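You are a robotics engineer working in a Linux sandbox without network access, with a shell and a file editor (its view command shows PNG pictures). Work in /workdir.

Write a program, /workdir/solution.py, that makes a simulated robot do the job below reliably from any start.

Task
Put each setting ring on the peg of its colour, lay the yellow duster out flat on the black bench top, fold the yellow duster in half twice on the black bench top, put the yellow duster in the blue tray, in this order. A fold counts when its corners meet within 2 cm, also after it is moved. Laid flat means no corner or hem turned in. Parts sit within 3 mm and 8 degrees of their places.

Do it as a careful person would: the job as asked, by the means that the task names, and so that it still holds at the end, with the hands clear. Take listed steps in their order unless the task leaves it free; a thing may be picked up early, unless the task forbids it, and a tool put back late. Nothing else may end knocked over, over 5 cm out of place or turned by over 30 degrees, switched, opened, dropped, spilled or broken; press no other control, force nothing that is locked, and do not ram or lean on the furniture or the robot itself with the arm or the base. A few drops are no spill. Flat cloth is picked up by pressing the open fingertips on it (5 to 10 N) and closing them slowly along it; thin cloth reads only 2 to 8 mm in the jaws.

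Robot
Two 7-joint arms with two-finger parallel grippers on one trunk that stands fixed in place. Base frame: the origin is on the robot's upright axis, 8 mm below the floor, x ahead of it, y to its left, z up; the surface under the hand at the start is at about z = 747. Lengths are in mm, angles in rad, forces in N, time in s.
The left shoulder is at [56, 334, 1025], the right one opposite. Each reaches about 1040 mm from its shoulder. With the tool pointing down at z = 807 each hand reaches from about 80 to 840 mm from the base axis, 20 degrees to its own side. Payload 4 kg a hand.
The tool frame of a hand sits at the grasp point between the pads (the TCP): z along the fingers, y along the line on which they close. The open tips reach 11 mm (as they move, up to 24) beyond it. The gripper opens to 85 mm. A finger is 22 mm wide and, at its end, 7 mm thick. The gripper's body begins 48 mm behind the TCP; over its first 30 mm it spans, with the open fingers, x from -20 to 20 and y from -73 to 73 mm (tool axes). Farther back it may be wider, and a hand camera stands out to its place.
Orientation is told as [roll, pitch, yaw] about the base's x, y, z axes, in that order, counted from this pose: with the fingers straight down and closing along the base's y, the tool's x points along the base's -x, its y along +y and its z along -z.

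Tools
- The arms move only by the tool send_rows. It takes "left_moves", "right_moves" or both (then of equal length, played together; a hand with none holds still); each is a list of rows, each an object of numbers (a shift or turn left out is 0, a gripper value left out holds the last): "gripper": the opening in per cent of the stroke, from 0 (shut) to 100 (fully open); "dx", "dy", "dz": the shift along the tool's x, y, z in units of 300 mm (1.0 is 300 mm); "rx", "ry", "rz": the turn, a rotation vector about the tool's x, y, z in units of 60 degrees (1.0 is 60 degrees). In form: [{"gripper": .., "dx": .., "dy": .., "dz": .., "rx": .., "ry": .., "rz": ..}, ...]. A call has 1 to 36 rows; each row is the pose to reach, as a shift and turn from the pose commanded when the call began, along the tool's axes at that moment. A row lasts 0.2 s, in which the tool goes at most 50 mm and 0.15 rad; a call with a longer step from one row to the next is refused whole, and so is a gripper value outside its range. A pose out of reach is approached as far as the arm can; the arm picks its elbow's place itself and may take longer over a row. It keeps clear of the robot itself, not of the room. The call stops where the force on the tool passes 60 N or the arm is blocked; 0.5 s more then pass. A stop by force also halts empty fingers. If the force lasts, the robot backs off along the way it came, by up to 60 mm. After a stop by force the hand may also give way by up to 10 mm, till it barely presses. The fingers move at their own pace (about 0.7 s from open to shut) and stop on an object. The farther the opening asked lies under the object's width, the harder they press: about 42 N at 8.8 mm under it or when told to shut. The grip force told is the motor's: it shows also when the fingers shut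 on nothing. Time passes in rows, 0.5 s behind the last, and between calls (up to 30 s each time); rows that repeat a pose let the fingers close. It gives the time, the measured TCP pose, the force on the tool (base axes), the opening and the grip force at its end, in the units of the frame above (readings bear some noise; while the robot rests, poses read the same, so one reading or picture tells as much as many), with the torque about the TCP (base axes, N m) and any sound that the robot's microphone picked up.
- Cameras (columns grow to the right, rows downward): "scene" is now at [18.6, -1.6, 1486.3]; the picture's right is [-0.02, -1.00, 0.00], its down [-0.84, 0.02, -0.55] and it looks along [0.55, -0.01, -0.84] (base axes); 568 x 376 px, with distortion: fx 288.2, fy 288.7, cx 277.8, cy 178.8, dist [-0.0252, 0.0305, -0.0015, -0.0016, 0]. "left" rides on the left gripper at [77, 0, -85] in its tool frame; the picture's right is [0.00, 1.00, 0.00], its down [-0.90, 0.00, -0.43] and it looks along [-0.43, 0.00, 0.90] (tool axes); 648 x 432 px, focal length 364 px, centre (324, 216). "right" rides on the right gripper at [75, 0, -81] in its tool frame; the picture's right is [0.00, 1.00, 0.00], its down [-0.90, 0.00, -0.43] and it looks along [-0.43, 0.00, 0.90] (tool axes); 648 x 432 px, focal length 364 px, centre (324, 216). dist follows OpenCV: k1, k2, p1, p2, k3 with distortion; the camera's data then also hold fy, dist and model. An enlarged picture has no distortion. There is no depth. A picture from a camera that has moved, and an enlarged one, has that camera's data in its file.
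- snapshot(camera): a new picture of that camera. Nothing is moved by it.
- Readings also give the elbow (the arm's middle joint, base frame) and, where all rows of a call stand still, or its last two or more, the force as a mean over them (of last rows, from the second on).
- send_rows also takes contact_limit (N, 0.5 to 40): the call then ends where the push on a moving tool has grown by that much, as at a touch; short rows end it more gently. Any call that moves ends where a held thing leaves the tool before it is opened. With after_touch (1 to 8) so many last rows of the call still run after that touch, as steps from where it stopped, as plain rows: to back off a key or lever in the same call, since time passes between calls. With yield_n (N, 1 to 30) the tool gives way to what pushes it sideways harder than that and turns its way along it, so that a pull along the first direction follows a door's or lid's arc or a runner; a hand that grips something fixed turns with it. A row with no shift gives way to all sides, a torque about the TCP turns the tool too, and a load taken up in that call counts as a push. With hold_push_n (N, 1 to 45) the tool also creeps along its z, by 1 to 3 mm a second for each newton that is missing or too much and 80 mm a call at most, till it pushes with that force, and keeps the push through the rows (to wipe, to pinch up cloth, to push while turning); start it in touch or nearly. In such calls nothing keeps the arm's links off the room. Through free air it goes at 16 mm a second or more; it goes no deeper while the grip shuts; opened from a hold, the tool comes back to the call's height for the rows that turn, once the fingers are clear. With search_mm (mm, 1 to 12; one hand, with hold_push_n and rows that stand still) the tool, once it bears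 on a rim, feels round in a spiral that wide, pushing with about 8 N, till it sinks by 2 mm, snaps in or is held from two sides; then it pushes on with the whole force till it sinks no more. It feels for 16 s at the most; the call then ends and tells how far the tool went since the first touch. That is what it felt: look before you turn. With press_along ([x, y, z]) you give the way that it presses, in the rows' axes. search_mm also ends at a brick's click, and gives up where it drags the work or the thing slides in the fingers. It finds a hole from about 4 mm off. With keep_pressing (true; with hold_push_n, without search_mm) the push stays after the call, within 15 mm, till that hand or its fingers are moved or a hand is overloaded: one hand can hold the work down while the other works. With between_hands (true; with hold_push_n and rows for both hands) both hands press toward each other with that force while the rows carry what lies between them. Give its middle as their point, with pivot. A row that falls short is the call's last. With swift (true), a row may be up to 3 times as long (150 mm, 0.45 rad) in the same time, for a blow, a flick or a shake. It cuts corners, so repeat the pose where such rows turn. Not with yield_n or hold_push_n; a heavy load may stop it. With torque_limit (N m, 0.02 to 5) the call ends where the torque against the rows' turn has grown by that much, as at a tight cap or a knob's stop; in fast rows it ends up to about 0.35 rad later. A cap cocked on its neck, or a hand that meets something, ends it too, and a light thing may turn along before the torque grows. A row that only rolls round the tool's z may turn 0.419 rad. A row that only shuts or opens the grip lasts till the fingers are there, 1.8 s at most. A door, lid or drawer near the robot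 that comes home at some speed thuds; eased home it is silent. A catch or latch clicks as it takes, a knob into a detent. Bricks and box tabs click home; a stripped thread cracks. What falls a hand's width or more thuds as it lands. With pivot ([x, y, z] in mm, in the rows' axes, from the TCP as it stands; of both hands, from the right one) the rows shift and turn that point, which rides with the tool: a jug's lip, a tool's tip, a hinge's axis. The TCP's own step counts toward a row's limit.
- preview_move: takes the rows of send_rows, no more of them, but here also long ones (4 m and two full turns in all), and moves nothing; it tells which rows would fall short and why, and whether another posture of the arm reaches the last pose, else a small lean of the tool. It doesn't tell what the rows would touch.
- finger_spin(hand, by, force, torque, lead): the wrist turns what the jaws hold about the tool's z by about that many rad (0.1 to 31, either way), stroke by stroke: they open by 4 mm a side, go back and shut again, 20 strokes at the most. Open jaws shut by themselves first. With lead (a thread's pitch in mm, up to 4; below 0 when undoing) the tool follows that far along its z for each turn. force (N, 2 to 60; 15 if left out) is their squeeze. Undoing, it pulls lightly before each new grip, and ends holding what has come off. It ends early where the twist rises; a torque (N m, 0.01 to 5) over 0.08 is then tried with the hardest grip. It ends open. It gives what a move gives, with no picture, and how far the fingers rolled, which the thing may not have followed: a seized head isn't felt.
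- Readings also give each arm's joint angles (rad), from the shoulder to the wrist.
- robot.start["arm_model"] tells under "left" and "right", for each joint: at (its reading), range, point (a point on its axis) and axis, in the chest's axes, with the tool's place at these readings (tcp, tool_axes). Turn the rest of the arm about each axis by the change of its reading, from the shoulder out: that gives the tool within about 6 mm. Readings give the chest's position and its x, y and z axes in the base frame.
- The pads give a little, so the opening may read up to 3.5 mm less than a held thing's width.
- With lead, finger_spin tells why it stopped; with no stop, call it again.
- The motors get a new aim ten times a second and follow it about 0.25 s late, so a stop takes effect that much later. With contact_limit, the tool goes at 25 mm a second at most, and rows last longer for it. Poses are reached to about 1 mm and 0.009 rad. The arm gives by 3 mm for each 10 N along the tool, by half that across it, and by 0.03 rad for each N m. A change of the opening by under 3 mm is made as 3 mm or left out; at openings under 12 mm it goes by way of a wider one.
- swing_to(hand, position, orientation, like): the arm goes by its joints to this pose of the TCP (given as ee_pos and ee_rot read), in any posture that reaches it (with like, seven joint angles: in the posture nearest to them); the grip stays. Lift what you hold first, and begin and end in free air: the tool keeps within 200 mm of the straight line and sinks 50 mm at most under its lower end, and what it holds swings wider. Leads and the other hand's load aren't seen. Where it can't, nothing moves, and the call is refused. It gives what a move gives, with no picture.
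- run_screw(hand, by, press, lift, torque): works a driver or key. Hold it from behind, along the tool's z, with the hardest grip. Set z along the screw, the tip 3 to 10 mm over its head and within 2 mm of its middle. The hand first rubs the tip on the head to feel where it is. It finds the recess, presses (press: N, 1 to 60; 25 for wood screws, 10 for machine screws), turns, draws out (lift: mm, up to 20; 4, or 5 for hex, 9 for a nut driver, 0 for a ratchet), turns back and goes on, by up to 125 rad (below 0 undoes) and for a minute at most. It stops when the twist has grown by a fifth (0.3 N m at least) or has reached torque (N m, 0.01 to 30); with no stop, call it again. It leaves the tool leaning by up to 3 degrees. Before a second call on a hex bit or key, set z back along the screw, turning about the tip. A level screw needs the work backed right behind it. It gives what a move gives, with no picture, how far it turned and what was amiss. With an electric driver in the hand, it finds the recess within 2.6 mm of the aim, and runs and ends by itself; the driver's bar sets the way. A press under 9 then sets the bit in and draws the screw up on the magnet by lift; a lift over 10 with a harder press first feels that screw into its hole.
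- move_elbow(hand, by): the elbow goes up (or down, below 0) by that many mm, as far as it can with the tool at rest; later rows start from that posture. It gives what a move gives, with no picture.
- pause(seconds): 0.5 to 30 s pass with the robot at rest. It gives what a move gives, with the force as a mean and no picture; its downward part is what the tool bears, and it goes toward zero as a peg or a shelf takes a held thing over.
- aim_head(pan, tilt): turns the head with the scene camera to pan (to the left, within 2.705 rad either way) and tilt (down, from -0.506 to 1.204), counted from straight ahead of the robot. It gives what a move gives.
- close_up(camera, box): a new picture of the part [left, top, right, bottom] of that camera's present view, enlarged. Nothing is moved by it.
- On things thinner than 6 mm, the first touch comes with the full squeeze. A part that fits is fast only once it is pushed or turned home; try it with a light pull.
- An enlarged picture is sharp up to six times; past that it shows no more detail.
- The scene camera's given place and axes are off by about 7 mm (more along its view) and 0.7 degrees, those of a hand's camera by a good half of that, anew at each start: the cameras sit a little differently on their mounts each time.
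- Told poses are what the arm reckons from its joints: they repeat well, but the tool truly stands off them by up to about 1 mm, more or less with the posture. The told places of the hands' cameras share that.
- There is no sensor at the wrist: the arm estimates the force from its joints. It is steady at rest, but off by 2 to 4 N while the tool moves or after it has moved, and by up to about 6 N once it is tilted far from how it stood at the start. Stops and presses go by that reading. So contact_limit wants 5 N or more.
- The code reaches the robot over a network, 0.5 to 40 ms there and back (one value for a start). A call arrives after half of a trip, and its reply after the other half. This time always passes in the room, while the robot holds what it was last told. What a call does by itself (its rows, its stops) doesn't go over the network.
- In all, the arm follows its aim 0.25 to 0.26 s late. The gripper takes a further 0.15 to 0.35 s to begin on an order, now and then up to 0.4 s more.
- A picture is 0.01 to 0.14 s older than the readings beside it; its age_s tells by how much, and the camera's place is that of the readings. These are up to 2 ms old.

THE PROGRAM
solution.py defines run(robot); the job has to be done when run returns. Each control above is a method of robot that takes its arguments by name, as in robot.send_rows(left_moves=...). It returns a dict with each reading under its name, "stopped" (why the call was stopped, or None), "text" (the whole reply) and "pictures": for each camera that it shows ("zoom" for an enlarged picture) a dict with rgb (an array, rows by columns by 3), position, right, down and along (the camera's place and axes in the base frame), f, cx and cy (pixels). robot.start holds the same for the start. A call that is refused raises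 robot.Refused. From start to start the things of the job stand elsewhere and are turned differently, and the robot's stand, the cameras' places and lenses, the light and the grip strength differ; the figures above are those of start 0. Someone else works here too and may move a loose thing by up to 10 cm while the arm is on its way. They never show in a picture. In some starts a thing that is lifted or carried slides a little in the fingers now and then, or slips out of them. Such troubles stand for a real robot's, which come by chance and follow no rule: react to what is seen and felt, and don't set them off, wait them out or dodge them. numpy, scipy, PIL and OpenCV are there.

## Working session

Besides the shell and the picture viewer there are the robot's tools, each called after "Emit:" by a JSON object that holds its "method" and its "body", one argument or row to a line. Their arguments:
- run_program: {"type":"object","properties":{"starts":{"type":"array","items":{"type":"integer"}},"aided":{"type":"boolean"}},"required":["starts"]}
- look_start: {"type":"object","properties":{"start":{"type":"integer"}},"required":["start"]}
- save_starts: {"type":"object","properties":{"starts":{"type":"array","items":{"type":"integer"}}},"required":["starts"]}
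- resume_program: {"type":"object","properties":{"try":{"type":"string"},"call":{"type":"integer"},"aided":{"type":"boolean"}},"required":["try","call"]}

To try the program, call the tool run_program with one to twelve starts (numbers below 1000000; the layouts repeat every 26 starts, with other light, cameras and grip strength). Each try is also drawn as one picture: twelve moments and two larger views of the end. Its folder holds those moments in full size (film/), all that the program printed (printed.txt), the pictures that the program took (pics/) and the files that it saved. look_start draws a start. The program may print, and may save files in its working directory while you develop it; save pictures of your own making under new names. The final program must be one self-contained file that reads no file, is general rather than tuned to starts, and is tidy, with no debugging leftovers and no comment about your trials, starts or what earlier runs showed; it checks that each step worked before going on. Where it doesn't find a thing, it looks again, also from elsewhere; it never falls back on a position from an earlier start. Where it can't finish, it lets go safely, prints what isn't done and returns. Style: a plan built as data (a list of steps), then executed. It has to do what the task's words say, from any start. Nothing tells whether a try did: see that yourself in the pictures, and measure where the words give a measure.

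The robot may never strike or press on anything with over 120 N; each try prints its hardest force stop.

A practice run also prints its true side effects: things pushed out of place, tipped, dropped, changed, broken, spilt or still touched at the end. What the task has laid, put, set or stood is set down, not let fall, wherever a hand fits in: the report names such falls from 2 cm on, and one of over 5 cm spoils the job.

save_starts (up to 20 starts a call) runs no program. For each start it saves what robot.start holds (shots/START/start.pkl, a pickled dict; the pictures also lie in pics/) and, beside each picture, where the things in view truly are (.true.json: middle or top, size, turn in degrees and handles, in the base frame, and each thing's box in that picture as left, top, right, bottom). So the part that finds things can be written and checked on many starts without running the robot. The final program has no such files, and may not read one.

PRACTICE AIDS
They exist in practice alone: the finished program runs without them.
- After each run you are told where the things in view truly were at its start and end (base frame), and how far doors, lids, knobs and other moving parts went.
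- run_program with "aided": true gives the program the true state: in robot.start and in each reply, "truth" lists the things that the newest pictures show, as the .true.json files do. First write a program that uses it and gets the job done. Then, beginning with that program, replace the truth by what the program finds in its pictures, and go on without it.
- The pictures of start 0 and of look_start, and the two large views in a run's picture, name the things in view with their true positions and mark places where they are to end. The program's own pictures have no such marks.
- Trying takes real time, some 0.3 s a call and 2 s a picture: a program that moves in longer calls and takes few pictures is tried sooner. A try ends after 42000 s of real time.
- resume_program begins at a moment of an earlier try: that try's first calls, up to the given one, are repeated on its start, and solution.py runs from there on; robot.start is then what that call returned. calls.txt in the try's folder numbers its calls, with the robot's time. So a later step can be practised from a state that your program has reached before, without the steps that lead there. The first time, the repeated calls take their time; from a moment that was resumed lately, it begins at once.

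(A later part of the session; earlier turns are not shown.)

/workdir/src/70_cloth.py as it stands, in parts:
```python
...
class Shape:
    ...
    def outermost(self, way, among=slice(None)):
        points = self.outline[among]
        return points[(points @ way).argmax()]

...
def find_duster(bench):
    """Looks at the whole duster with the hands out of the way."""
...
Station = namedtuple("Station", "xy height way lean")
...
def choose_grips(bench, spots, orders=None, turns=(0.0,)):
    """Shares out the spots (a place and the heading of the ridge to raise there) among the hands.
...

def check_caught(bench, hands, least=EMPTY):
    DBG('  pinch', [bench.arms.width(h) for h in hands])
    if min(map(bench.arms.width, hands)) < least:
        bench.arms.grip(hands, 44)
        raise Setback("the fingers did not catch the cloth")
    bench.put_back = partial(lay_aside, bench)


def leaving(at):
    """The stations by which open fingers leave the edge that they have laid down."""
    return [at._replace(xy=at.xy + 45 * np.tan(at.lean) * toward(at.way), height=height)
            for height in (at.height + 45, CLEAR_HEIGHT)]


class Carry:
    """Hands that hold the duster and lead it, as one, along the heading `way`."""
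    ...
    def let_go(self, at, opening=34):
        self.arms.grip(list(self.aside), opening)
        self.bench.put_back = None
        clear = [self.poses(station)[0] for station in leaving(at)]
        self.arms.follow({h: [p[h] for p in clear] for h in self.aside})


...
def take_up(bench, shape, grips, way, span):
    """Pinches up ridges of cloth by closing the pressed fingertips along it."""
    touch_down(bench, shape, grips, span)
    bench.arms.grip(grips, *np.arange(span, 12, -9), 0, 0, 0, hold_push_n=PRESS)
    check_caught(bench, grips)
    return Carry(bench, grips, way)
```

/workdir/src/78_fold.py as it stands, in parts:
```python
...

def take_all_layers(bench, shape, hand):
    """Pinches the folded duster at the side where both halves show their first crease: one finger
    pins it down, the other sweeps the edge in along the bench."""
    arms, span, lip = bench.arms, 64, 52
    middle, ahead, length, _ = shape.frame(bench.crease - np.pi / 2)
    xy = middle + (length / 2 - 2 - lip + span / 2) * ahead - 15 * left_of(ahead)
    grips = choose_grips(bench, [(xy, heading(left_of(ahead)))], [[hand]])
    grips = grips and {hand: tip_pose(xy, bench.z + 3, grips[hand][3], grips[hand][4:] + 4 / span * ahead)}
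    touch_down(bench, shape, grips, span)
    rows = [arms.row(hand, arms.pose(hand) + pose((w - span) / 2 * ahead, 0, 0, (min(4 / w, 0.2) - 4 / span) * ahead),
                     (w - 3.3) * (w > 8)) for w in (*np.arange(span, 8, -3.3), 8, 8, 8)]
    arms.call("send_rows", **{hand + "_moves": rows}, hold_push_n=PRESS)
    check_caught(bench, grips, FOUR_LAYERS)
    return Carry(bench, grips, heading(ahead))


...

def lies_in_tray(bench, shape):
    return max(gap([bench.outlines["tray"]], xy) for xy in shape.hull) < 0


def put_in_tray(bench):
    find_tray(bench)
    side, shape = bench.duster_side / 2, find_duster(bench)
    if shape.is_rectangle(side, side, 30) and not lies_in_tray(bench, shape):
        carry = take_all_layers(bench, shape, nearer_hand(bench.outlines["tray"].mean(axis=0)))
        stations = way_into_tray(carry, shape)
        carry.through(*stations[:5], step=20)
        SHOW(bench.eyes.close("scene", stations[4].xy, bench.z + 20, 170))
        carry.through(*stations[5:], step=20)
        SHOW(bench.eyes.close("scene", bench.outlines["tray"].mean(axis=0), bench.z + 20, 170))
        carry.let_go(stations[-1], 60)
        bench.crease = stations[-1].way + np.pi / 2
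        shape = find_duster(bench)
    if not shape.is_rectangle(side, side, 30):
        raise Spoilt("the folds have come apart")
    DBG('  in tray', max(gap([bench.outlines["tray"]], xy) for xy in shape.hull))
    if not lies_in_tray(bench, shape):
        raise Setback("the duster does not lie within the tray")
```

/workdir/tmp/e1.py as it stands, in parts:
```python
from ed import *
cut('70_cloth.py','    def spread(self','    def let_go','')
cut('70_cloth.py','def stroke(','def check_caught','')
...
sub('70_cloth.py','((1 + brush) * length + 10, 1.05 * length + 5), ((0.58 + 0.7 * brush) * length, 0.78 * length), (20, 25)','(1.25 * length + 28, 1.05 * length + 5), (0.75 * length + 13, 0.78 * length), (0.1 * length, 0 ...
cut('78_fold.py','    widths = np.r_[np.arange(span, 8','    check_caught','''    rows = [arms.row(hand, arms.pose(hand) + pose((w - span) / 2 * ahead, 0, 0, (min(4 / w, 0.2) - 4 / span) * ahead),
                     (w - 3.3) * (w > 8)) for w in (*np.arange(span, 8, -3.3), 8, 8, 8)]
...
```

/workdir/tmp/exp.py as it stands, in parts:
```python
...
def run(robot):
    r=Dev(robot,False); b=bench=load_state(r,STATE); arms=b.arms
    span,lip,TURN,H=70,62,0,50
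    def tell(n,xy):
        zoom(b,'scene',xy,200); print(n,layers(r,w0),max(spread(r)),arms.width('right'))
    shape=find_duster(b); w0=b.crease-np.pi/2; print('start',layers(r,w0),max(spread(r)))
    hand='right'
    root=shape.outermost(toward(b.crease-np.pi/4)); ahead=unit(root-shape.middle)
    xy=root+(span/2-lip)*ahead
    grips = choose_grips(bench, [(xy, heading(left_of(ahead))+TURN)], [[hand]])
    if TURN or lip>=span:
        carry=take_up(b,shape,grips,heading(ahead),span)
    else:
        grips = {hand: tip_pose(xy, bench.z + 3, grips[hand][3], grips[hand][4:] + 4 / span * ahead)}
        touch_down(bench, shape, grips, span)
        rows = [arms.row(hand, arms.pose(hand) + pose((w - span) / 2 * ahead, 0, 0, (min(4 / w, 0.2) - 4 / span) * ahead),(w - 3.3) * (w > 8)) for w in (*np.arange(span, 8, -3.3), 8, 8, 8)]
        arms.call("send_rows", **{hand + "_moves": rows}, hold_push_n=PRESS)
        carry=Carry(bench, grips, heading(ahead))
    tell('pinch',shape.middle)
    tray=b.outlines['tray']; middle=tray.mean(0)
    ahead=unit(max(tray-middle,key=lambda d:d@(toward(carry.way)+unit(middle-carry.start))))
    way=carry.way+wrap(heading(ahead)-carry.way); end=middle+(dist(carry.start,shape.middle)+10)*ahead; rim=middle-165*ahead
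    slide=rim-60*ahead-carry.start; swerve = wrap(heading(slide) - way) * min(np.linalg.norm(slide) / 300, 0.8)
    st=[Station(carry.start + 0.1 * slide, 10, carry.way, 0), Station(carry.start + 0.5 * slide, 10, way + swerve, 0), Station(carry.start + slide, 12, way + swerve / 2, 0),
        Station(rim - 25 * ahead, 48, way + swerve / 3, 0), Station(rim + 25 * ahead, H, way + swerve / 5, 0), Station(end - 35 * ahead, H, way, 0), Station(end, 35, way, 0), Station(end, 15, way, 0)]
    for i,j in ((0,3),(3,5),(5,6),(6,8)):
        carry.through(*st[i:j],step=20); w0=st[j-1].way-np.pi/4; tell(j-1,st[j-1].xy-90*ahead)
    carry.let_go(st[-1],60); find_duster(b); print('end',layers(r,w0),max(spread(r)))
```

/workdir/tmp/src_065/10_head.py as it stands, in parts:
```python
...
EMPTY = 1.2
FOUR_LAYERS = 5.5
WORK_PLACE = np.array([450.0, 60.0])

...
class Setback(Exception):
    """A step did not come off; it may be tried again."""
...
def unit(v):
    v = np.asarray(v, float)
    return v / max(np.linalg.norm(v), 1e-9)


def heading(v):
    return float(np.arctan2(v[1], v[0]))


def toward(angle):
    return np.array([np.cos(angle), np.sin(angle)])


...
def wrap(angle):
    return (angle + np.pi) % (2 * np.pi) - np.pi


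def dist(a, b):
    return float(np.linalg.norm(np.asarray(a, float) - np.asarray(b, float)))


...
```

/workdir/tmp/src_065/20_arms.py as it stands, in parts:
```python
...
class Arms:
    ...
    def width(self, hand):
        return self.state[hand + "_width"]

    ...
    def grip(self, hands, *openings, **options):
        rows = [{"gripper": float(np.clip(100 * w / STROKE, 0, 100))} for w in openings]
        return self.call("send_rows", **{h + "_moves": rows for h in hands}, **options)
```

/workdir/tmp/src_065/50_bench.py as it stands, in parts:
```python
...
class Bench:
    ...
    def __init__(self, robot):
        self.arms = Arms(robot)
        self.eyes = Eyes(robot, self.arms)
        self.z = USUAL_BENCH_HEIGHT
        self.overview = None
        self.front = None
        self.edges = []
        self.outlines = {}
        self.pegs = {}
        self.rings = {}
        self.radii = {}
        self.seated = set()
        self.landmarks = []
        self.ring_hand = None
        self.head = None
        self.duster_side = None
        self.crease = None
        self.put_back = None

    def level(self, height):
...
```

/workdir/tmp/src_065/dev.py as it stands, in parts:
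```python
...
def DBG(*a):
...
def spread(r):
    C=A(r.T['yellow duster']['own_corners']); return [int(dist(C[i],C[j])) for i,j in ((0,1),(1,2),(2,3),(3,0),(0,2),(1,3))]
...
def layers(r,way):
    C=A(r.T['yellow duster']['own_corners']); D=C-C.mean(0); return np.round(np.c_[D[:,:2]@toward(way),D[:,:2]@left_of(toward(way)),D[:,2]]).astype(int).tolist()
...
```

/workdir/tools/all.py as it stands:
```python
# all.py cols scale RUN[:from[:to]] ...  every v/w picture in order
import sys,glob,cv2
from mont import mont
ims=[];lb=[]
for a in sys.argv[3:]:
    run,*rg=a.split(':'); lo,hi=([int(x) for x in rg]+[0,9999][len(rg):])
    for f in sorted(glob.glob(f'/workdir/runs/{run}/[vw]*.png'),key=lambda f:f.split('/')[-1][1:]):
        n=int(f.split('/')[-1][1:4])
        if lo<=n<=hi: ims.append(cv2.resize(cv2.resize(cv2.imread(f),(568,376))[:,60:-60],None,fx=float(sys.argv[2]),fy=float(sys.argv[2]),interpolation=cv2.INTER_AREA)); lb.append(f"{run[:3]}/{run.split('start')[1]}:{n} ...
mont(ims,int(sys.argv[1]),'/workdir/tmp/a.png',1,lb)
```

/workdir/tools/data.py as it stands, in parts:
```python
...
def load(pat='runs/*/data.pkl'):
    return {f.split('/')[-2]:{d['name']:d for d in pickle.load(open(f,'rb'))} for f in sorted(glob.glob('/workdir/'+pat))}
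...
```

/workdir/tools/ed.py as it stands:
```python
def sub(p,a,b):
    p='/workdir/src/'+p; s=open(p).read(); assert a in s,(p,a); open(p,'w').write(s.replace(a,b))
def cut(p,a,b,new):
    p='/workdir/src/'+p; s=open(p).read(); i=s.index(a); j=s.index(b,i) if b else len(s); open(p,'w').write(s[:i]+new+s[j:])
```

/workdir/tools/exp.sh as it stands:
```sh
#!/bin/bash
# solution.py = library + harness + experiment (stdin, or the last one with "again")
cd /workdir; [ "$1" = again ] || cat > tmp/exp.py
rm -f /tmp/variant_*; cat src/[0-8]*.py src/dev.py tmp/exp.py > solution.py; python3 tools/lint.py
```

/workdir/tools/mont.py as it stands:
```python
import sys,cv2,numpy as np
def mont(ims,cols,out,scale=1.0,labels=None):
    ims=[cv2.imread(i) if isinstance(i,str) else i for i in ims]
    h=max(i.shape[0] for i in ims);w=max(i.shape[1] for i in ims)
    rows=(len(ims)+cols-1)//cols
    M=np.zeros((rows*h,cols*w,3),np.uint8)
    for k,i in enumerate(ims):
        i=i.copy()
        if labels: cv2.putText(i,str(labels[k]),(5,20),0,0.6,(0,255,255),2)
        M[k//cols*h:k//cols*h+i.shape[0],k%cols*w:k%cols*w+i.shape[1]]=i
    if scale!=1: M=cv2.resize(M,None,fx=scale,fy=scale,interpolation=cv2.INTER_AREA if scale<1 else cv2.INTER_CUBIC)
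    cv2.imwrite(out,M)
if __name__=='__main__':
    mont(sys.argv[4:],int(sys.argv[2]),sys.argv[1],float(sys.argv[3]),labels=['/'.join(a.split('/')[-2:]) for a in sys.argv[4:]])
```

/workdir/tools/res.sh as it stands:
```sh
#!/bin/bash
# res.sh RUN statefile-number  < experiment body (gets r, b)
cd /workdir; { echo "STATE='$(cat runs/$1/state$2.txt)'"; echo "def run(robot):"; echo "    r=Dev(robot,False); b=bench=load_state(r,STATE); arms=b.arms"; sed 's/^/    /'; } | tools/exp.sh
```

Emit:
{"method": "resume_program", "body": {
  "try": "065_start32",
  "call": 185,
  "aided": true
}}

```text
start 32: the program ran to its end; ended at 348 s after 24 calls; force stops 0; side effects: none; picture: runs/067_start32/film.png
truly, at the start (base frame, mm): wooden peg stand middle [615.0, 225.0, 759.0], turned -57.0 degrees; white-banded setting ring middle [784.0, 464.0, 747.0], turned 170.0 degrees; blue-banded setting ring middle [593.0, 458.0, 747.0], turned 163.0 degrees; green-banded setting ring middle [483.0, 218.0, 747.0], turned -155.0 degrees; red-banded setting ring middle [539.0, 424.0, 747.0], turned 0.0 degrees; yellow duster middle [652.0, -13.0, 764.0], its own corners [[585.0, 2.0, 741.0], [597.0, -118.0, 741.0], [722.0, -19.0, 741.0], [618.0, 112.0, 743.0]], 19% lying open; black bench top top [641.0, 14.0, 740.0], turned -92.0 degrees; tray top [628.0, -373.0, 744.0], turned -94.0 degrees
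truly, at the end (base frame, mm): wooden peg stand middle [614.0, 225.0, 759.0], turned -57.0 degrees; white-banded setting ring middle [569.0, 296.0, 765.0], turned 138.0 degrees; blue-banded setting ring middle [595.0, 254.0, 765.0], turned 129.0 degrees; green-banded setting ring middle [625.0, 208.0, 765.0], turned -154.0 degrees; red-banded setting ring middle [658.0, 158.0, 765.0], turned -27.0 degrees; yellow duster middle [626.0, -386.0, 749.0], its own corners [[539.0, -307.0, 748.0], [534.0, -314.0, 748.0], [546.0, -299.0, 749.0], [544.0, -297.0, 745.0]], 26% lying open; black bench top top [641.0, 14.0, 740.0], turned -92.0 degrees; tray top [628.0, -373.0, 744.0], turned -94.0 degrees; blue tray middle [628.0, -373.0, 753.0], turned -94.0 degrees
start [[-2, -6, 0], [8, -7, 0], [-3, 6, 2], [-3, 7, 0]] 18
pinch [[0, -4, 0], [7, -8, 0], [-3, 6, 1], [-4, 7, -1]] 18 5.2
2 [[1, -3, 0], [7, -8, 0], [-4, 6, 0], [-4, 6, -2]] 17 4.8
4 [[1, -3, 0], [9, -7, 0], [-4, 5, 0], [-5, 6, -2]] 18 4.8
5 [[3, -2, 0], [10, -6, 0], [-6, 5, 2], [-7, 3, -2]] 19 4.8
7 [[3, -2, 0], [10, -5, 0], [-6, 5, 2], [-7, 2, -2]] 19 4.8
end [[3, -2, 0], [10, -6, 0], [-6, 5, 2], [-7, 3, -2]] 19
```

```bash
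cd /workdir && export PYTHONPATH=$PYTHONPATH:tools && python tools/all.py 4 0.62 067_start32
```

```text
(no output)
```

View /workdir/tmp/a.png

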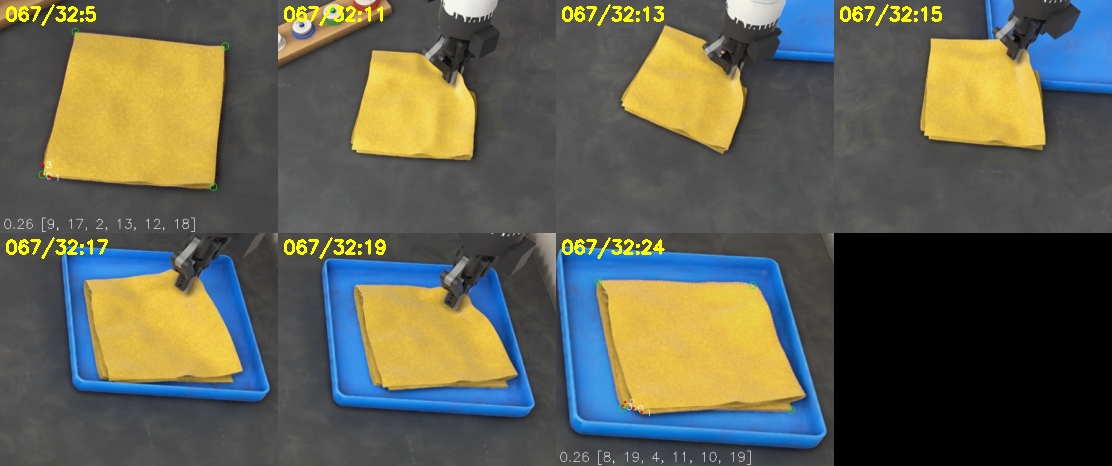

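```bash
cd /workdir && (echo "span,lip,TURN,H=70,68,np.pi/2,50"; cat tmp/root.txt) | tools/res.sh 065_start32 180
```

```text
(no output)
```

Emit:
{"method": "resume_program", "body": {
  "try": "065_start32",
  "call": 185,
  "aided": true
}}

```text
start 32: the program ran to its end; ended at 348 s after 24 calls; force stops 0; side effects: none; picture: runs/068_start32/film.png
truly, at the start (base frame, mm): wooden peg stand middle [615.0, 225.0, 759.0], turned -57.0 degrees; white-banded setting ring middle [784.0, 464.0, 747.0], turned 170.0 degrees; blue-banded setting ring middle [593.0, 458.0, 747.0], turned 163.0 degrees; green-banded setting ring middle [483.0, 218.0, 747.0], turned -155.0 degrees; red-banded setting ring middle [539.0, 424.0, 747.0], turned 0.0 degrees; yellow duster middle [652.0, -13.0, 764.0], its own corners [[585.0, 2.0, 741.0], [597.0, -118.0, 741.0], [722.0, -19.0, 741.0], [618.0, 112.0, 743.0]], 19% lying open; black bench top top [641.0, 14.0, 740.0], turned -92.0 degrees; tray top [628.0, -373.0, 744.0], turned -94.0 degrees
truly, at the end (base frame, mm): wooden peg stand middle [614.0, 225.0, 759.0], turned -57.0 degrees; white-banded setting ring middle [569.0, 296.0, 765.0], turned 138.0 degrees; blue-banded setting ring middle [595.0, 254.0, 765.0], turned 129.0 degrees; green-banded setting ring middle [625.0, 208.0, 765.0], turned -154.0 degrees; red-banded setting ring middle [658.0, 158.0, 765.0], turned -27.0 degrees; yellow duster middle [640.0, -381.0, 750.0], its own corners [[553.0, -302.0, 749.0], [549.0, -308.0, 749.0], [554.0, -295.0, 748.0], [556.0, -293.0, 745.0]], 26% lying open; black bench top top [641.0, 14.0, 740.0], turned -92.0 degrees; tray top [628.0, -373.0, 744.0], turned -94.0 degrees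; blue tray middle [628.0, -373.0, 753.0], turned -94.0 degrees
start [[-2, -6, 0], [8, -7, 0], [-3, 6, 2], [-3, 7, 0]] 18
pinch [[0, -3, 0], [8, -6, 0], [-3, 4, 0], [-4, 5, -2]] 17 6.0
2 [[0, -3, 0], [8, -7, 0], [-4, 4, 1], [-4, 5, -2]] 17 6.0
4 [[1, -2, 0], [9, -6, 1], [-4, 3, 1], [-6, 5, -2]] 18 6.0
5 [[3, 0, 2], [9, -4, 0], [-5, 0, 0], [-7, 3, -2]] 18 6.0
7 [[3, 0, 1], [9, -3, 1], [-5, 1, 0], [-7, 2, -3]] 17 6.0
end [[2, 0, 1], [9, -3, 1], [-5, 1, 0], [-7, 3, -3]] 17
```

```bash
cd /workdir && export PYTHONPATH=$PYTHONPATH:tools && python tools/all.py 4 0.62 068_start32
```

```text
(no output)
```

View /workdir/tmp/a.png

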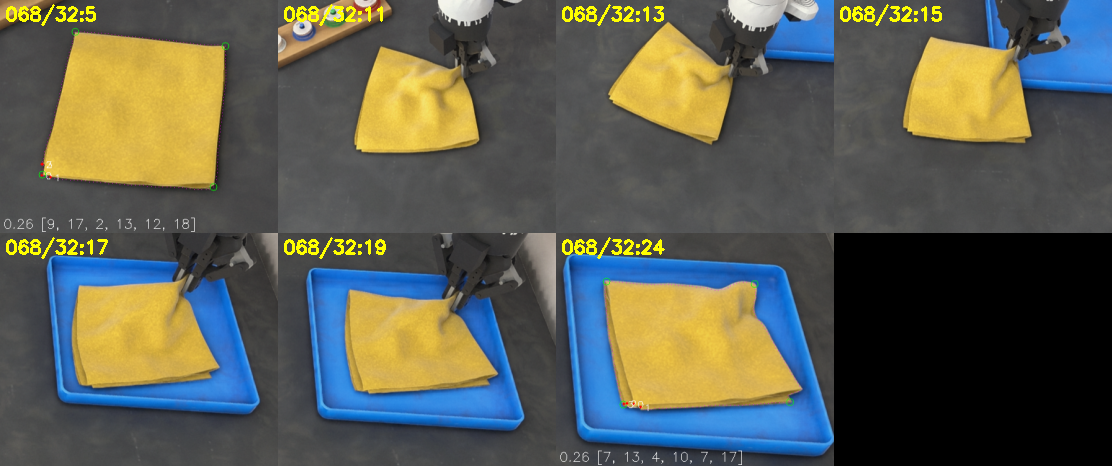

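```bash
cd /workdir && (echo "span,lip,TURN,H=56,50,np.pi/2,42"; cat tmp/root.txt) | tools/res.sh 065_start32 180
```

```text
(no output)
```

Emit:
{"method": "resume_program", "body": {
  "try": "065_start32",
  "call": 185,
  "aided": true
}}

```text
start 32: the program ran to its end; ended at 347 s after 24 calls; force stops 0; side effects: none; picture: runs/069_start32/film.png
truly, at the start (base frame, mm): wooden peg stand middle [615.0, 225.0, 759.0], turned -57.0 degrees; white-banded setting ring middle [784.0, 464.0, 747.0], turned 170.0 degrees; blue-banded setting ring middle [593.0, 458.0, 747.0], turned 163.0 degrees; green-banded setting ring middle [483.0, 218.0, 747.0], turned -155.0 degrees; red-banded setting ring middle [539.0, 424.0, 747.0], turned 0.0 degrees; yellow duster middle [652.0, -13.0, 764.0], its own corners [[585.0, 2.0, 741.0], [597.0, -118.0, 741.0], [722.0, -19.0, 741.0], [618.0, 112.0, 743.0]], 19% lying open; black bench top top [641.0, 14.0, 740.0], turned -92.0 degrees; tray top [628.0, -373.0, 744.0], turned -94.0 degrees
truly, at the end (base frame, mm): wooden peg stand middle [614.0, 225.0, 759.0], turned -57.0 degrees; white-banded setting ring middle [569.0, 296.0, 765.0], turned 138.0 degrees; blue-banded setting ring middle [595.0, 254.0, 765.0], turned 129.0 degrees; green-banded setting ring middle [625.0, 208.0, 765.0], turned -154.0 degrees; red-banded setting ring middle [658.0, 158.0, 765.0], turned -27.0 degrees; yellow duster middle [643.0, -380.0, 749.0], its own corners [[574.0, -285.0, 749.0], [566.0, -291.0, 749.0], [573.0, -280.0, 747.0], [575.0, -279.0, 745.0]], 25% lying open; black bench top top [641.0, 14.0, 740.0], turned -92.0 degrees; tray top [628.0, -373.0, 744.0], turned -94.0 degrees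; blue tray middle [628.0, -373.0, 753.0], turned -94.0 degrees
start [[-2, -6, 0], [8, -7, 0], [-3, 6, 2], [-3, 7, 0]] 18
pinch [[0, -1, 0], [7, -7, 0], [-3, 4, 0], [-4, 5, -2]] 16 4.0
2 [[0, -1, 1], [6, -8, 1], [-3, 4, 0], [-3, 5, -2]] 16 4.0
4 [[0, -1, 1], [7, -7, 1], [-3, 4, 0], [-4, 5, -2]] 16 4.0
5 [[1, 1, 1], [8, -5, 1], [-4, 2, 0], [-5, 3, -3]] 15 4.0
7 [[1, 2, 2], [7, -5, 2], [-3, 1, 0], [-4, 2, -2]] 14 4.0
end [[1, 2, 2], [8, -5, 2], [-4, 1, 0], [-5, 3, -2]] 15
```

```bash
cd /workdir && (echo "span,lip,TURN,H=56,50,np.pi/2,130"; cat tmp/root.txt) | sed 's/Station(end - 35 \* ahead, H/Station(end - 60 * ahead, H/' | tools/res.sh 065_start32 180
```

```text
(no output)
```

Emit:
{"method": "resume_program", "body": {
  "try": "065_start32",
  "call": 185,
  "aided": true
}}

```text
start 32: the program ran to its end; ended at 352 s after 24 calls; force stops 0; side effects: none; picture: runs/070_start32/film.png
truly, at the start (base frame, mm): wooden peg stand middle [615.0, 225.0, 759.0], turned -57.0 degrees; white-banded setting ring middle [784.0, 464.0, 747.0], turned 170.0 degrees; blue-banded setting ring middle [593.0, 458.0, 747.0], turned 163.0 degrees; green-banded setting ring middle [483.0, 218.0, 747.0], turned -155.0 degrees; red-banded setting ring middle [539.0, 424.0, 747.0], turned 0.0 degrees; yellow duster middle [652.0, -13.0, 764.0], its own corners [[585.0, 2.0, 741.0], [597.0, -118.0, 741.0], [722.0, -19.0, 741.0], [618.0, 112.0, 743.0]], 19% lying open; black bench top top [641.0, 14.0, 740.0], turned -92.0 degrees; tray top [628.0, -373.0, 744.0], turned -94.0 degrees
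truly, at the end (base frame, mm): wooden peg stand middle [614.0, 225.0, 759.0], turned -57.0 degrees; white-banded setting ring middle [569.0, 296.0, 765.0], turned 138.0 degrees; blue-banded setting ring middle [595.0, 254.0, 765.0], turned 129.0 degrees; green-banded setting ring middle [625.0, 208.0, 765.0], turned -154.0 degrees; red-banded setting ring middle [658.0, 158.0, 765.0], turned -27.0 degrees; yellow duster middle [645.0, -391.0, 755.0], its own corners [[608.0, -291.0, 747.0], [600.0, -297.0, 748.0], [616.0, -290.0, 748.0], [607.0, -279.0, 745.0]], 22% lying open; black bench top top [641.0, 14.0, 740.0], turned -92.0 degrees; tray top [628.0, -373.0, 744.0], turned -94.0 degrees; blue tray middle [628.0, -373.0, 753.0], turned -94.0 degrees
start [[-2, -6, 0], [8, -7, 0], [-3, 6, 2], [-3, 7, 0]] 18
pinch [[0, -2, 0], [7, -7, 0], [-3, 4, 0], [-3, 5, -2]] 16 4.4
2 [[0, -2, 1], [5, -8, 1], [-2, 5, 1], [-3, 6, -2]] 16 4.4
4 [[0, 0, 0], [5, -8, 0], [0, 7, 0], [-4, 0, -2]] 16 4.4
5 [[0, 1, 0], [6, -10, 1], [3, 7, 0], [-10, 1, -2]] 19 4.4
7 [[2, 1, 1], [8, -8, 1], [0, 9, 1], [-10, -1, -2]] 19 4.4
end [[2, 0, 0], [8, -7, 1], [0, 8, 1], [-10, -2, -2]] 19
```

```bash
cd /workdir && export PYTHONPATH=$PYTHONPATH:tools && python tools/all.py 7 0.45 069_start32 070_start32
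```

```text
(no output)
```

View /workdir/tmp/a.png

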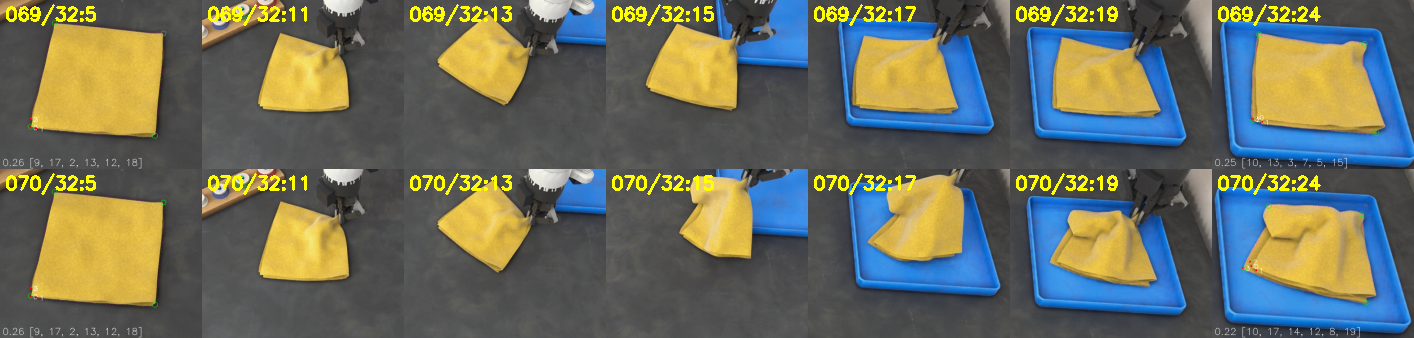

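```bash
cd /workdir && export PYTHONPATH=$PYTHONPATH:tools && python - <<'E'
from ed import *
cut('78_fold.py','def take_all_layers','def lies_in_tray','''def take_by_closed_corner(bench, shape, hand):
    """Pinches the folded duster where both creases meet, for there a pull acts on all layers."""
    corner = shape.outermost(toward(bench.crease - np.pi / 4))
    way = heading(corner - shape.middle)
    spot = corner - (22 + 6 * min(bench.misses, 2)) * toward(way), way
    return take_up(bench, shape, choose_grips(bench, [spot], [[hand]], (0.0, 0.3, -0.3)), way, 56)


def way_into_tray(carry, shape):
    """The stations by which the folded duster is slid to the tray and drawn in over a corner."""
    tray = carry.bench.outlines["tray"]
    middle = tray.mean(axis=0)
    diagonal = max(tray - middle, key=lambda half: half @ (toward(carry.way) + unit(middle - carry.start)))
    ahead, way = unit(diagonal), carry.way + wrap(heading(diagonal) - carry.way)
    rim, end = middle - diagonal + 12 * ahead, middle + (dist(carry.start, shape.middle) + 3) * ahead
    slide = rim - min(60, (rim - carry.start) @ ahead - 10) * ahead - carry.start
    swerve = wrap(heading(slide) - way) * min(np.linalg.norm(slide) / 300, 0.8)
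    return [Station(carry.start + 0.1 * slide, 10, carry.way, 0),
            Station(carry.start + 0.5 * slide, 10, way + swerve, 0),
            Station(carry.start + slide, 12, way + swerve / 2, 0),
            Station(rim - 25 * ahead, 48, way + swerve / 3, 0),
            Station(rim + 25 * ahead, 44, way + swerve / 5, 0),
            Station(end - 35 * ahead, 42, way, 0), Station(end, 35, way, 0), Station(end, 15, way, 0)]


''')
sub('78_fold.py','take_all_layers(bench','take_by_closed_corner(bench')
sub('78_fold.py','carry.let_go(stations[-1], 60)','carry.let_go(stations[-1], 44)')
sub('78_fold.py','stations[-1].way + np.pi / 2','stations[-1].way + np.pi / 4')
sub('10_head.py','FOUR_LAYERS = 5.5\n','')
sub('50_bench.py','        self.crease = None\n','        self.crease = None\n        self.misses = 0\n')
cut('70_cloth.py','def check_caught','def leaving','')
cut('70_cloth.py','    check_caught(bench, grips)\n',None,'''    DBG('  pinch', [bench.arms.width(h) for h in grips])
    if min(map(bench.arms.width, grips)) < EMPTY:
        bench.arms.grip(grips, span)
        bench.misses += 1
        raise Setback("the fingers did not catch the cloth")
    bench.put_back, bench.misses = partial(lay_aside, bench), 0
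    return Carry(bench, grips, way)
''')
E
cat > tmp/tr.txt <<'X'
shape=find_duster(b); print('start',layers(r,b.crease-np.pi/2),max(spread(r)))
try: put_in_tray(b)
except Setback as e: print(e)
print('end',layers(r,b.crease-np.pi/2),max(spread(r)))
X
tools/res.sh 044_start26 053 < tmp/tr.txt
```

```text
(no output)
```

Emit:
{"method": "resume_program", "body": {
  "try": "044_start26",
  "call": 171,
  "aided": true
}}

```text
start 26: the program ran to its end; ended at 331 s after 26 calls; force stops 0; side effects: none; picture: runs/071_start26/film.png
truly, at the start (base frame, mm): wooden peg stand middle [696.0, 267.0, 753.0], turned 75.0 degrees; white-banded setting ring middle [662.0, 455.0, 741.0], turned 118.0 degrees; blue-banded setting ring middle [471.0, 411.0, 741.0], turned -167.0 degrees; green-banded setting ring middle [348.0, 120.0, 741.0], turned -132.0 degrees; red-banded setting ring middle [406.0, 462.0, 741.0], turned -8.0 degrees; yellow duster middle [745.0, -38.0, 756.0], its own corners [[665.0, 9.0, 735.0], [665.0, -128.0, 735.0], [812.0, -10.0, 760.0], [707.0, 97.0, 735.0]], 23% lying open; black bench top top [636.0, -14.0, 734.0], turned -86.0 degrees; tray top [559.0, -272.0, 738.0], turned -99.0 degrees; brass thumb nut middle [545.0, 706.0, 742.0], turned -86.0 degrees; brass thumb nut middle [610.0, 711.0, 742.0], turned -86.0 degrees; orange rubber stop middle [480.0, 702.0, 742.0], turned -86.0 degrees; black clamp bar middle [571.0, 773.0, 739.0], turned -87.0 degrees; blue tray middle [559.0, -272.0, 746.0], turned -99.0 degrees
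truly, at the end (base frame, mm): wooden peg stand middle [695.0, 266.0, 753.0], turned 75.0 degrees; white-banded setting ring middle [673.0, 185.0, 759.0], turned 145.0 degrees; blue-banded setting ring middle [686.0, 232.0, 759.0], turned -141.0 degrees; green-banded setting ring middle [701.0, 285.0, 759.0], turned -60.0 degrees; red-banded setting ring middle [716.0, 344.0, 759.0], turned 1.0 degrees; yellow duster middle [575.0, -270.0, 744.0], its own corners [[509.0, -167.0, 739.0], [503.0, -174.0, 739.0], [501.0, -175.0, 745.0], [519.0, -175.0, 743.0]], 25% lying open; black bench top top [636.0, -14.0, 734.0], turned -86.0 degrees; tray top [559.0, -272.0, 738.0], turned -99.0 degrees; blue tray middle [559.0, -272.0, 746.0], turned -99.0 degrees; orange rubber stop middle [480.0, 702.0, 742.0], turned -86.0 degrees; brass thumb nut middle [347.0, 744.0, 742.0], turned -86.0 degrees
start [[-4, 4, -2], [5, -4, -2], [4, -6, 3], [-4, 5, 1]] 13
end [[-6, 0, -2], [2, -5, -2], [3, -7, 4], [0, 11, 2]] 18
```

```bash
cd /workdir && tools/res.sh 065_start34 206 < tmp/tr.txt
```

```text
(no output)
```

Emit:
{"method": "resume_program", "body": {
  "try": "065_start34",
  "call": 206,
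  "aided": true
}}

```text
start 34: the program ran to its end; ended at 381 s after 19 calls; force stops 0; side effects: gc cloth is still touched; picture: runs/072_start34/film.png
truly, at the start (base frame, mm): wooden peg stand middle [624.0, 130.0, 755.0], turned -124.0 degrees; white-banded setting ring middle [511.0, 290.0, 743.0], turned -84.0 degrees; blue-banded setting ring middle [461.0, 189.0, 743.0], turned 108.0 degrees; green-banded setting ring middle [716.0, 340.0, 743.0], turned -166.0 degrees; red-banded setting ring middle [413.0, 70.0, 743.0], turned -103.0 degrees; yellow duster middle [774.0, -171.0, 755.0], its own corners [[715.0, -105.0, 738.0], [644.0, -203.0, 737.0], [850.0, -207.0, 737.0], [871.0, -85.0, 737.0]], 28% lying open; black bench top top [651.0, -173.0, 736.0], turned -96.0 degrees; tray top [638.0, -469.0, 740.0], turned -127.0 degrees; blue tray middle [638.0, -469.0, 749.0], turned -127.0 degrees
truly, at the end (base frame, mm): wooden peg stand middle [623.0, 130.0, 755.0], turned -124.0 degrees; white-banded setting ring middle [671.0, 201.0, 761.0], turned -27.0 degrees; blue-banded setting ring middle [642.0, 159.0, 761.0], turned 177.0 degrees; green-banded setting ring middle [611.0, 113.0, 761.0], turned -154.0 degrees; red-banded setting ring middle [577.0, 64.0, 761.0], turned -54.0 degrees; yellow duster middle [588.0, -246.0, 751.0], its own corners [[564.0, -129.0, 737.0], [556.0, -135.0, 738.0], [554.0, -133.0, 746.0], [558.0, -138.0, 747.0]], 23% lying open; black bench top top [651.0, -173.0, 736.0], turned -96.0 degrees; tray top [638.0, -469.0, 740.0], turned -127.0 degrees; blue tray middle [638.0, -469.0, 749.0], turned -127.0 degrees; brass thumb nut middle [486.0, 622.0, 744.0], turned -96.0 degrees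; orange rubber stop middle [611.0, 559.0, 745.0], turned -96.0 degrees; blue push knob middle [488.0, 692.0, 749.0], turned -96.0 degrees
start [[-6, 4, -5], [3, 0, -4], [1, -2, 4], [2, -2, 5]] 13
the hand would come too near to the wall
end [[-5, 6, -5], [1, -2, -4], [0, -4, 4], [4, 0, 5]] 14
```

```bash
cd /workdir && export PYTHONPATH=$PYTHONPATH:tools && python tools/all.py 5 0.55 071_start26 072_start34; grep -h pinch runs/07[12]*/log.txt
```

```text
#17   pinch [4.1]
#17   pinch [4.0]
```

View /workdir/tmp/a.png

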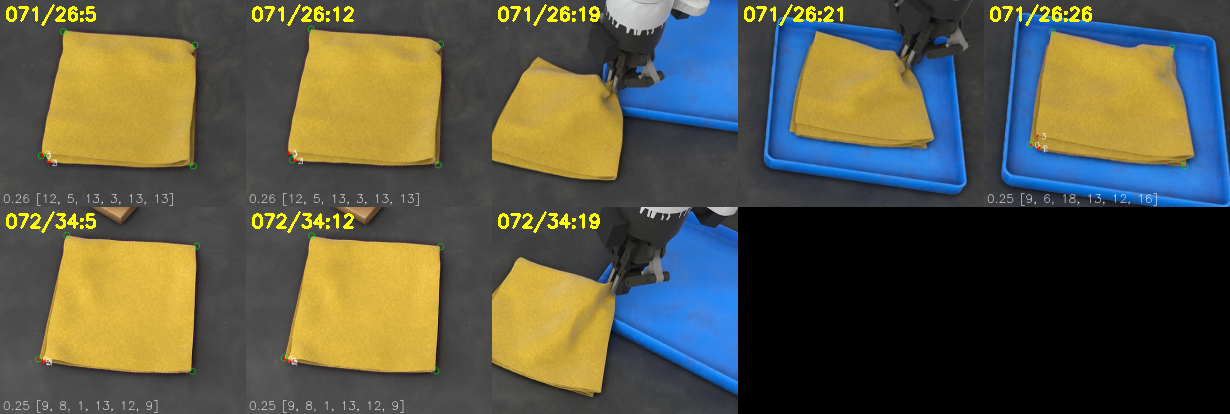

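```bash
cd /workdir && export PYTHONPATH=$PYTHONPATH:tools && ls shots | tr '\n' ' '; python - <<'E'
import json,glob,numpy as np
for s in range(16):
    f=glob.glob(f'/workdir/shots/{s}/**/*scene*.true.json',recursive=True)
    if not f: continue
    T=json.load(open(f[0])); T=T if isinstance(T,list) else T.get('things',T)
    D={t['name']:t for t in T}
    b=D['black bench top']; t=D.get('tray') or D.get('blue tray')
    if s==0: print(b,t)
    k=[k for k in b if 'turn' in k or 'yaw' in k][0]
    a=np.radians(b[k]); right=np.array([np.cos(a),np.sin(a)]); c=np.array(t.get('top',t.get('middle'))[:2])
    d=595-(c-np.array(b['top'][:2]))@right
    dg=np.radians(t[k]+45); e=c+106*np.array([np.cos(dg),np.sin(dg)])
    print(s,c,t[k],round(t[k]-b[k]),'centre to bench edge',round(d),'grip',e.round(),round(595-(e-np.array(b['top'][:2]))@right),'reach',round(np.linalg.norm(e-[60,-330])))
E
```

```text
0 1 10 11 12 13 14 15 2 3 4 5 6 7 8 9 {'name': 'black bench top', 'top': [636.0, -14.0, 747.0], 'size': [1190.0, 840.0], 'yaw': -86.0} {'name': 'tray', 'top': [559.0, -272.0, 751.0], 'size': [244.0, 244.0], 'yaw': -99.0}
0 [ 559. -272.] -99.0 -13 centre to bench edge 343 grip [ 621. -358.] 253 reach 562
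1 [ 598. -478.] -122.0 -30 centre to bench edge 249 grip [ 622. -581.] 147 reach 615
2 [ 607. -284.] -85.0 1 centre to bench edge 343 grip [ 688. -352.] 270 reach 629
3 [ 576. -284.] -91.0 1 centre to bench edge 288 grip [ 650. -360.] 214 reach 590
4 [ 611. -299.] -86.0 -2 centre to bench edge 329 grip [ 691. -369.] 251 reach 632
5 [ 694. -447.] -123.0 -35 centre to bench edge 244 grip [ 716. -551.] 140 reach 692
6 [ 628. -373.] -94.0 -2 centre to bench edge 208 grip [ 698. -453.] 130 reach 649
7 [ 686. -510.] -107.0 -15 centre to bench edge 221 grip [ 736. -604.] 130 reach 729
8 [ 638. -469.] -127.0 -31 centre to bench edge 299 grip [ 653. -574.] 196 reach 641
9 [ 509. -389.] -57.0 31 centre to bench edge 277 grip [ 613. -411.] 252 reach 559
10 [ 637. -435.] -96.0 -2 centre to bench edge 278 grip [ 704. -517.] 200 reach 670
11 [ 555. -392.] -100.0 -5 centre to bench edge 363 grip [ 616. -479.] 282 reach 575
12 [ 721. -355.] -85.0 3 centre to bench edge 220 grip [ 802. -423.] 149 reach 748
13 [ 621. -309.] -96.0 -2 centre to bench edge 340 grip [ 688. -391.] 263 reach 631
14 [ 741. -383.] -81.0 5 centre to bench edge 260 grip [ 827. -445.] 192 reach 775
15 [ 717. -410.] -88.0 6 centre to bench edge 276 grip [ 795. -482.] 209 reach 750
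```

```bash
cd /workdir && export PYTHONPATH=$PYTHONPATH:tools && sed -n '/^def front_edge/,$p' src/40_finding.py; python - <<'E'
import json,glob,numpy as np,pickle,base64
for f in sorted(glob.glob('/workdir/runs/0[46][15]_start*')):
    st=sorted(glob.glob(f+'/state*.txt'))
    if not st: continue
    d=pickle.loads(base64.b64decode(open(st[0]).read())); s=int(f.split('start')[1])%26
    T=json.load(open(glob.glob(f'/workdir/shots/{s}/**/*scene*.true.json',recursive=True)[0])); T=T if isinstance(T,list) else T.get('things',T)
    b={t['name']:t for t in T}['black bench top']; a=np.radians(b['yaw']); right=np.array([np.cos(a),np.sin(a)])
    p,n=d['edges'][-1]; e=np.array(b['top'][:2])+595*right; pl,nl=d['edges'][1]; el=np.array(b['top'][:2])-595*right
    print(f[-12:],e.round(),'est right edge is inside true by',round((p-e)@n),'left',el.round(),round((pl-el)@nl))
E
```

```text
def front_edge(plan):
    """A point on the bench's front edge and the way from there onto the bench. The top's front
    face shows as a thin dark line."""
    ys = np.arange(-330.0, 331.0, 10.0)
    xs = np.arange(150.0, 420.0)
    found = []
    for slope in np.arange(-0.3, 0.3, 0.004):
        lines = np.stack([xs[:, None] + slope * ys, np.tile(ys, (len(xs), 1))], axis=-1)
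        shade = np.log(plan.sample(plan.value, lines) + 5)
        dip = np.median(np.minimum(shade[:-20], shade[20:]) - shade[10:-10], axis=1)
        found.append((dip.max(), xs[10 + dip.argmax()], slope))
    _, x, slope = max(found)
    return np.array([x + 5, 0.0]), unit([1.0, -slope])


def side_edge(plan, front, side):
    """A point on the bench's left (1) or right (-1) edge, beyond which all is brighter, and the
    way from there onto the bench."""
    point, inward = front
    outward, reach = side * left_of(inward), np.arange(250.0, 800.0, 4.0)
    lines = point + reach[:, None, None] * outward + np.arange(30.0, 750.0, 10.0)[:, None] * inward
    shade = np.percentile(plan.sample(plan.rgb[..., 1], lines), 45, axis=1)
    beyond = np.r_[shade[:-1] > 1.6 * np.median(shade[:40]), True]
    return point + (reach[beyond.argmax()] - 25) * outward, -outward


def tops_of(plan, colour, height, least):
    """The corners of the tops of boxes of that colour and height, from a map of their level."""
    whole = ndimage.binary_fill_holes(plan.shaped(plan.coloured(colour), cv2.MORPH_CLOSE, 9))
    eye = plan.view.place
    foot = eye[:2] + (plan.grid - eye[:2]) * (1 - height / (eye[2] - plan.z + height))
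    return [box_round(plan.grid[patch & (plan.sample(np.float32(patch), foot) > 0.5)])
            for patch in plan.patches(plan.shaped(whole, cv2.MORPH_OPEN, 9), least)]

/041_start13 [ 601. -649.] est right edge is inside true by 10 left [685. 539.] 2
/041_start15 [ 670. -684.] est right edge is inside true by 19 left [754. 504.] 1
/041_start26 [ 678. -608.] est right edge is inside true by 17 left [594. 580.] -1
/041_start27 [ 608. -728.] est right edge is inside true by 18 left [650. 462.] 2
/041_start31 [ 679. -692.] est right edge is inside true by 13 left [637. 498.] 3
/041_start35 [ 648. -662.] est right edge is inside true by 14 left [606. 528.] 2
s/041_start4 [ 753. -615.] est right edge is inside true by 11 left [629. 569.] 5
s/041_start8 [ 589. -765.] est right edge is inside true by 15 left [713. 419.] 1
/065_start27 [ 608. -728.] est right edge is inside true by 14 left [650. 462.] 2
/065_start28 [ 714. -621.] est right edge is inside true by 13 left [630. 567.] 3
/065_start29 [ 618. -574.] est right edge is inside true by 18 left [660. 616.] 2
/065_start30 [ 753. -615.] est right edge is inside true by 18 left [629. 569.] 2
/065_start32 [ 620. -581.] est right edge is inside true by 11 left [662. 609.] 5
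/065_start34 [ 589. -765.] est right edge is inside true by 17 left [713. 419.] 3
/065_start36 [ 593. -711.] est right edge is inside true by 3 left [677. 477.] 1
/065_start39 [ 601. -649.] est right edge is inside true by 14 left [685. 539.] 2
```

```bash
cd /workdir && export PYTHONPATH=$PYTHONPATH:tools && python tools/mont.py tmp/a.png 2 1 $(ls runs/065_start34/pics/*scene.png | sed -n 2p) $(ls runs/065_start27/pics/*scene.png | sed -n 2p)
```

```text
(no output)
```

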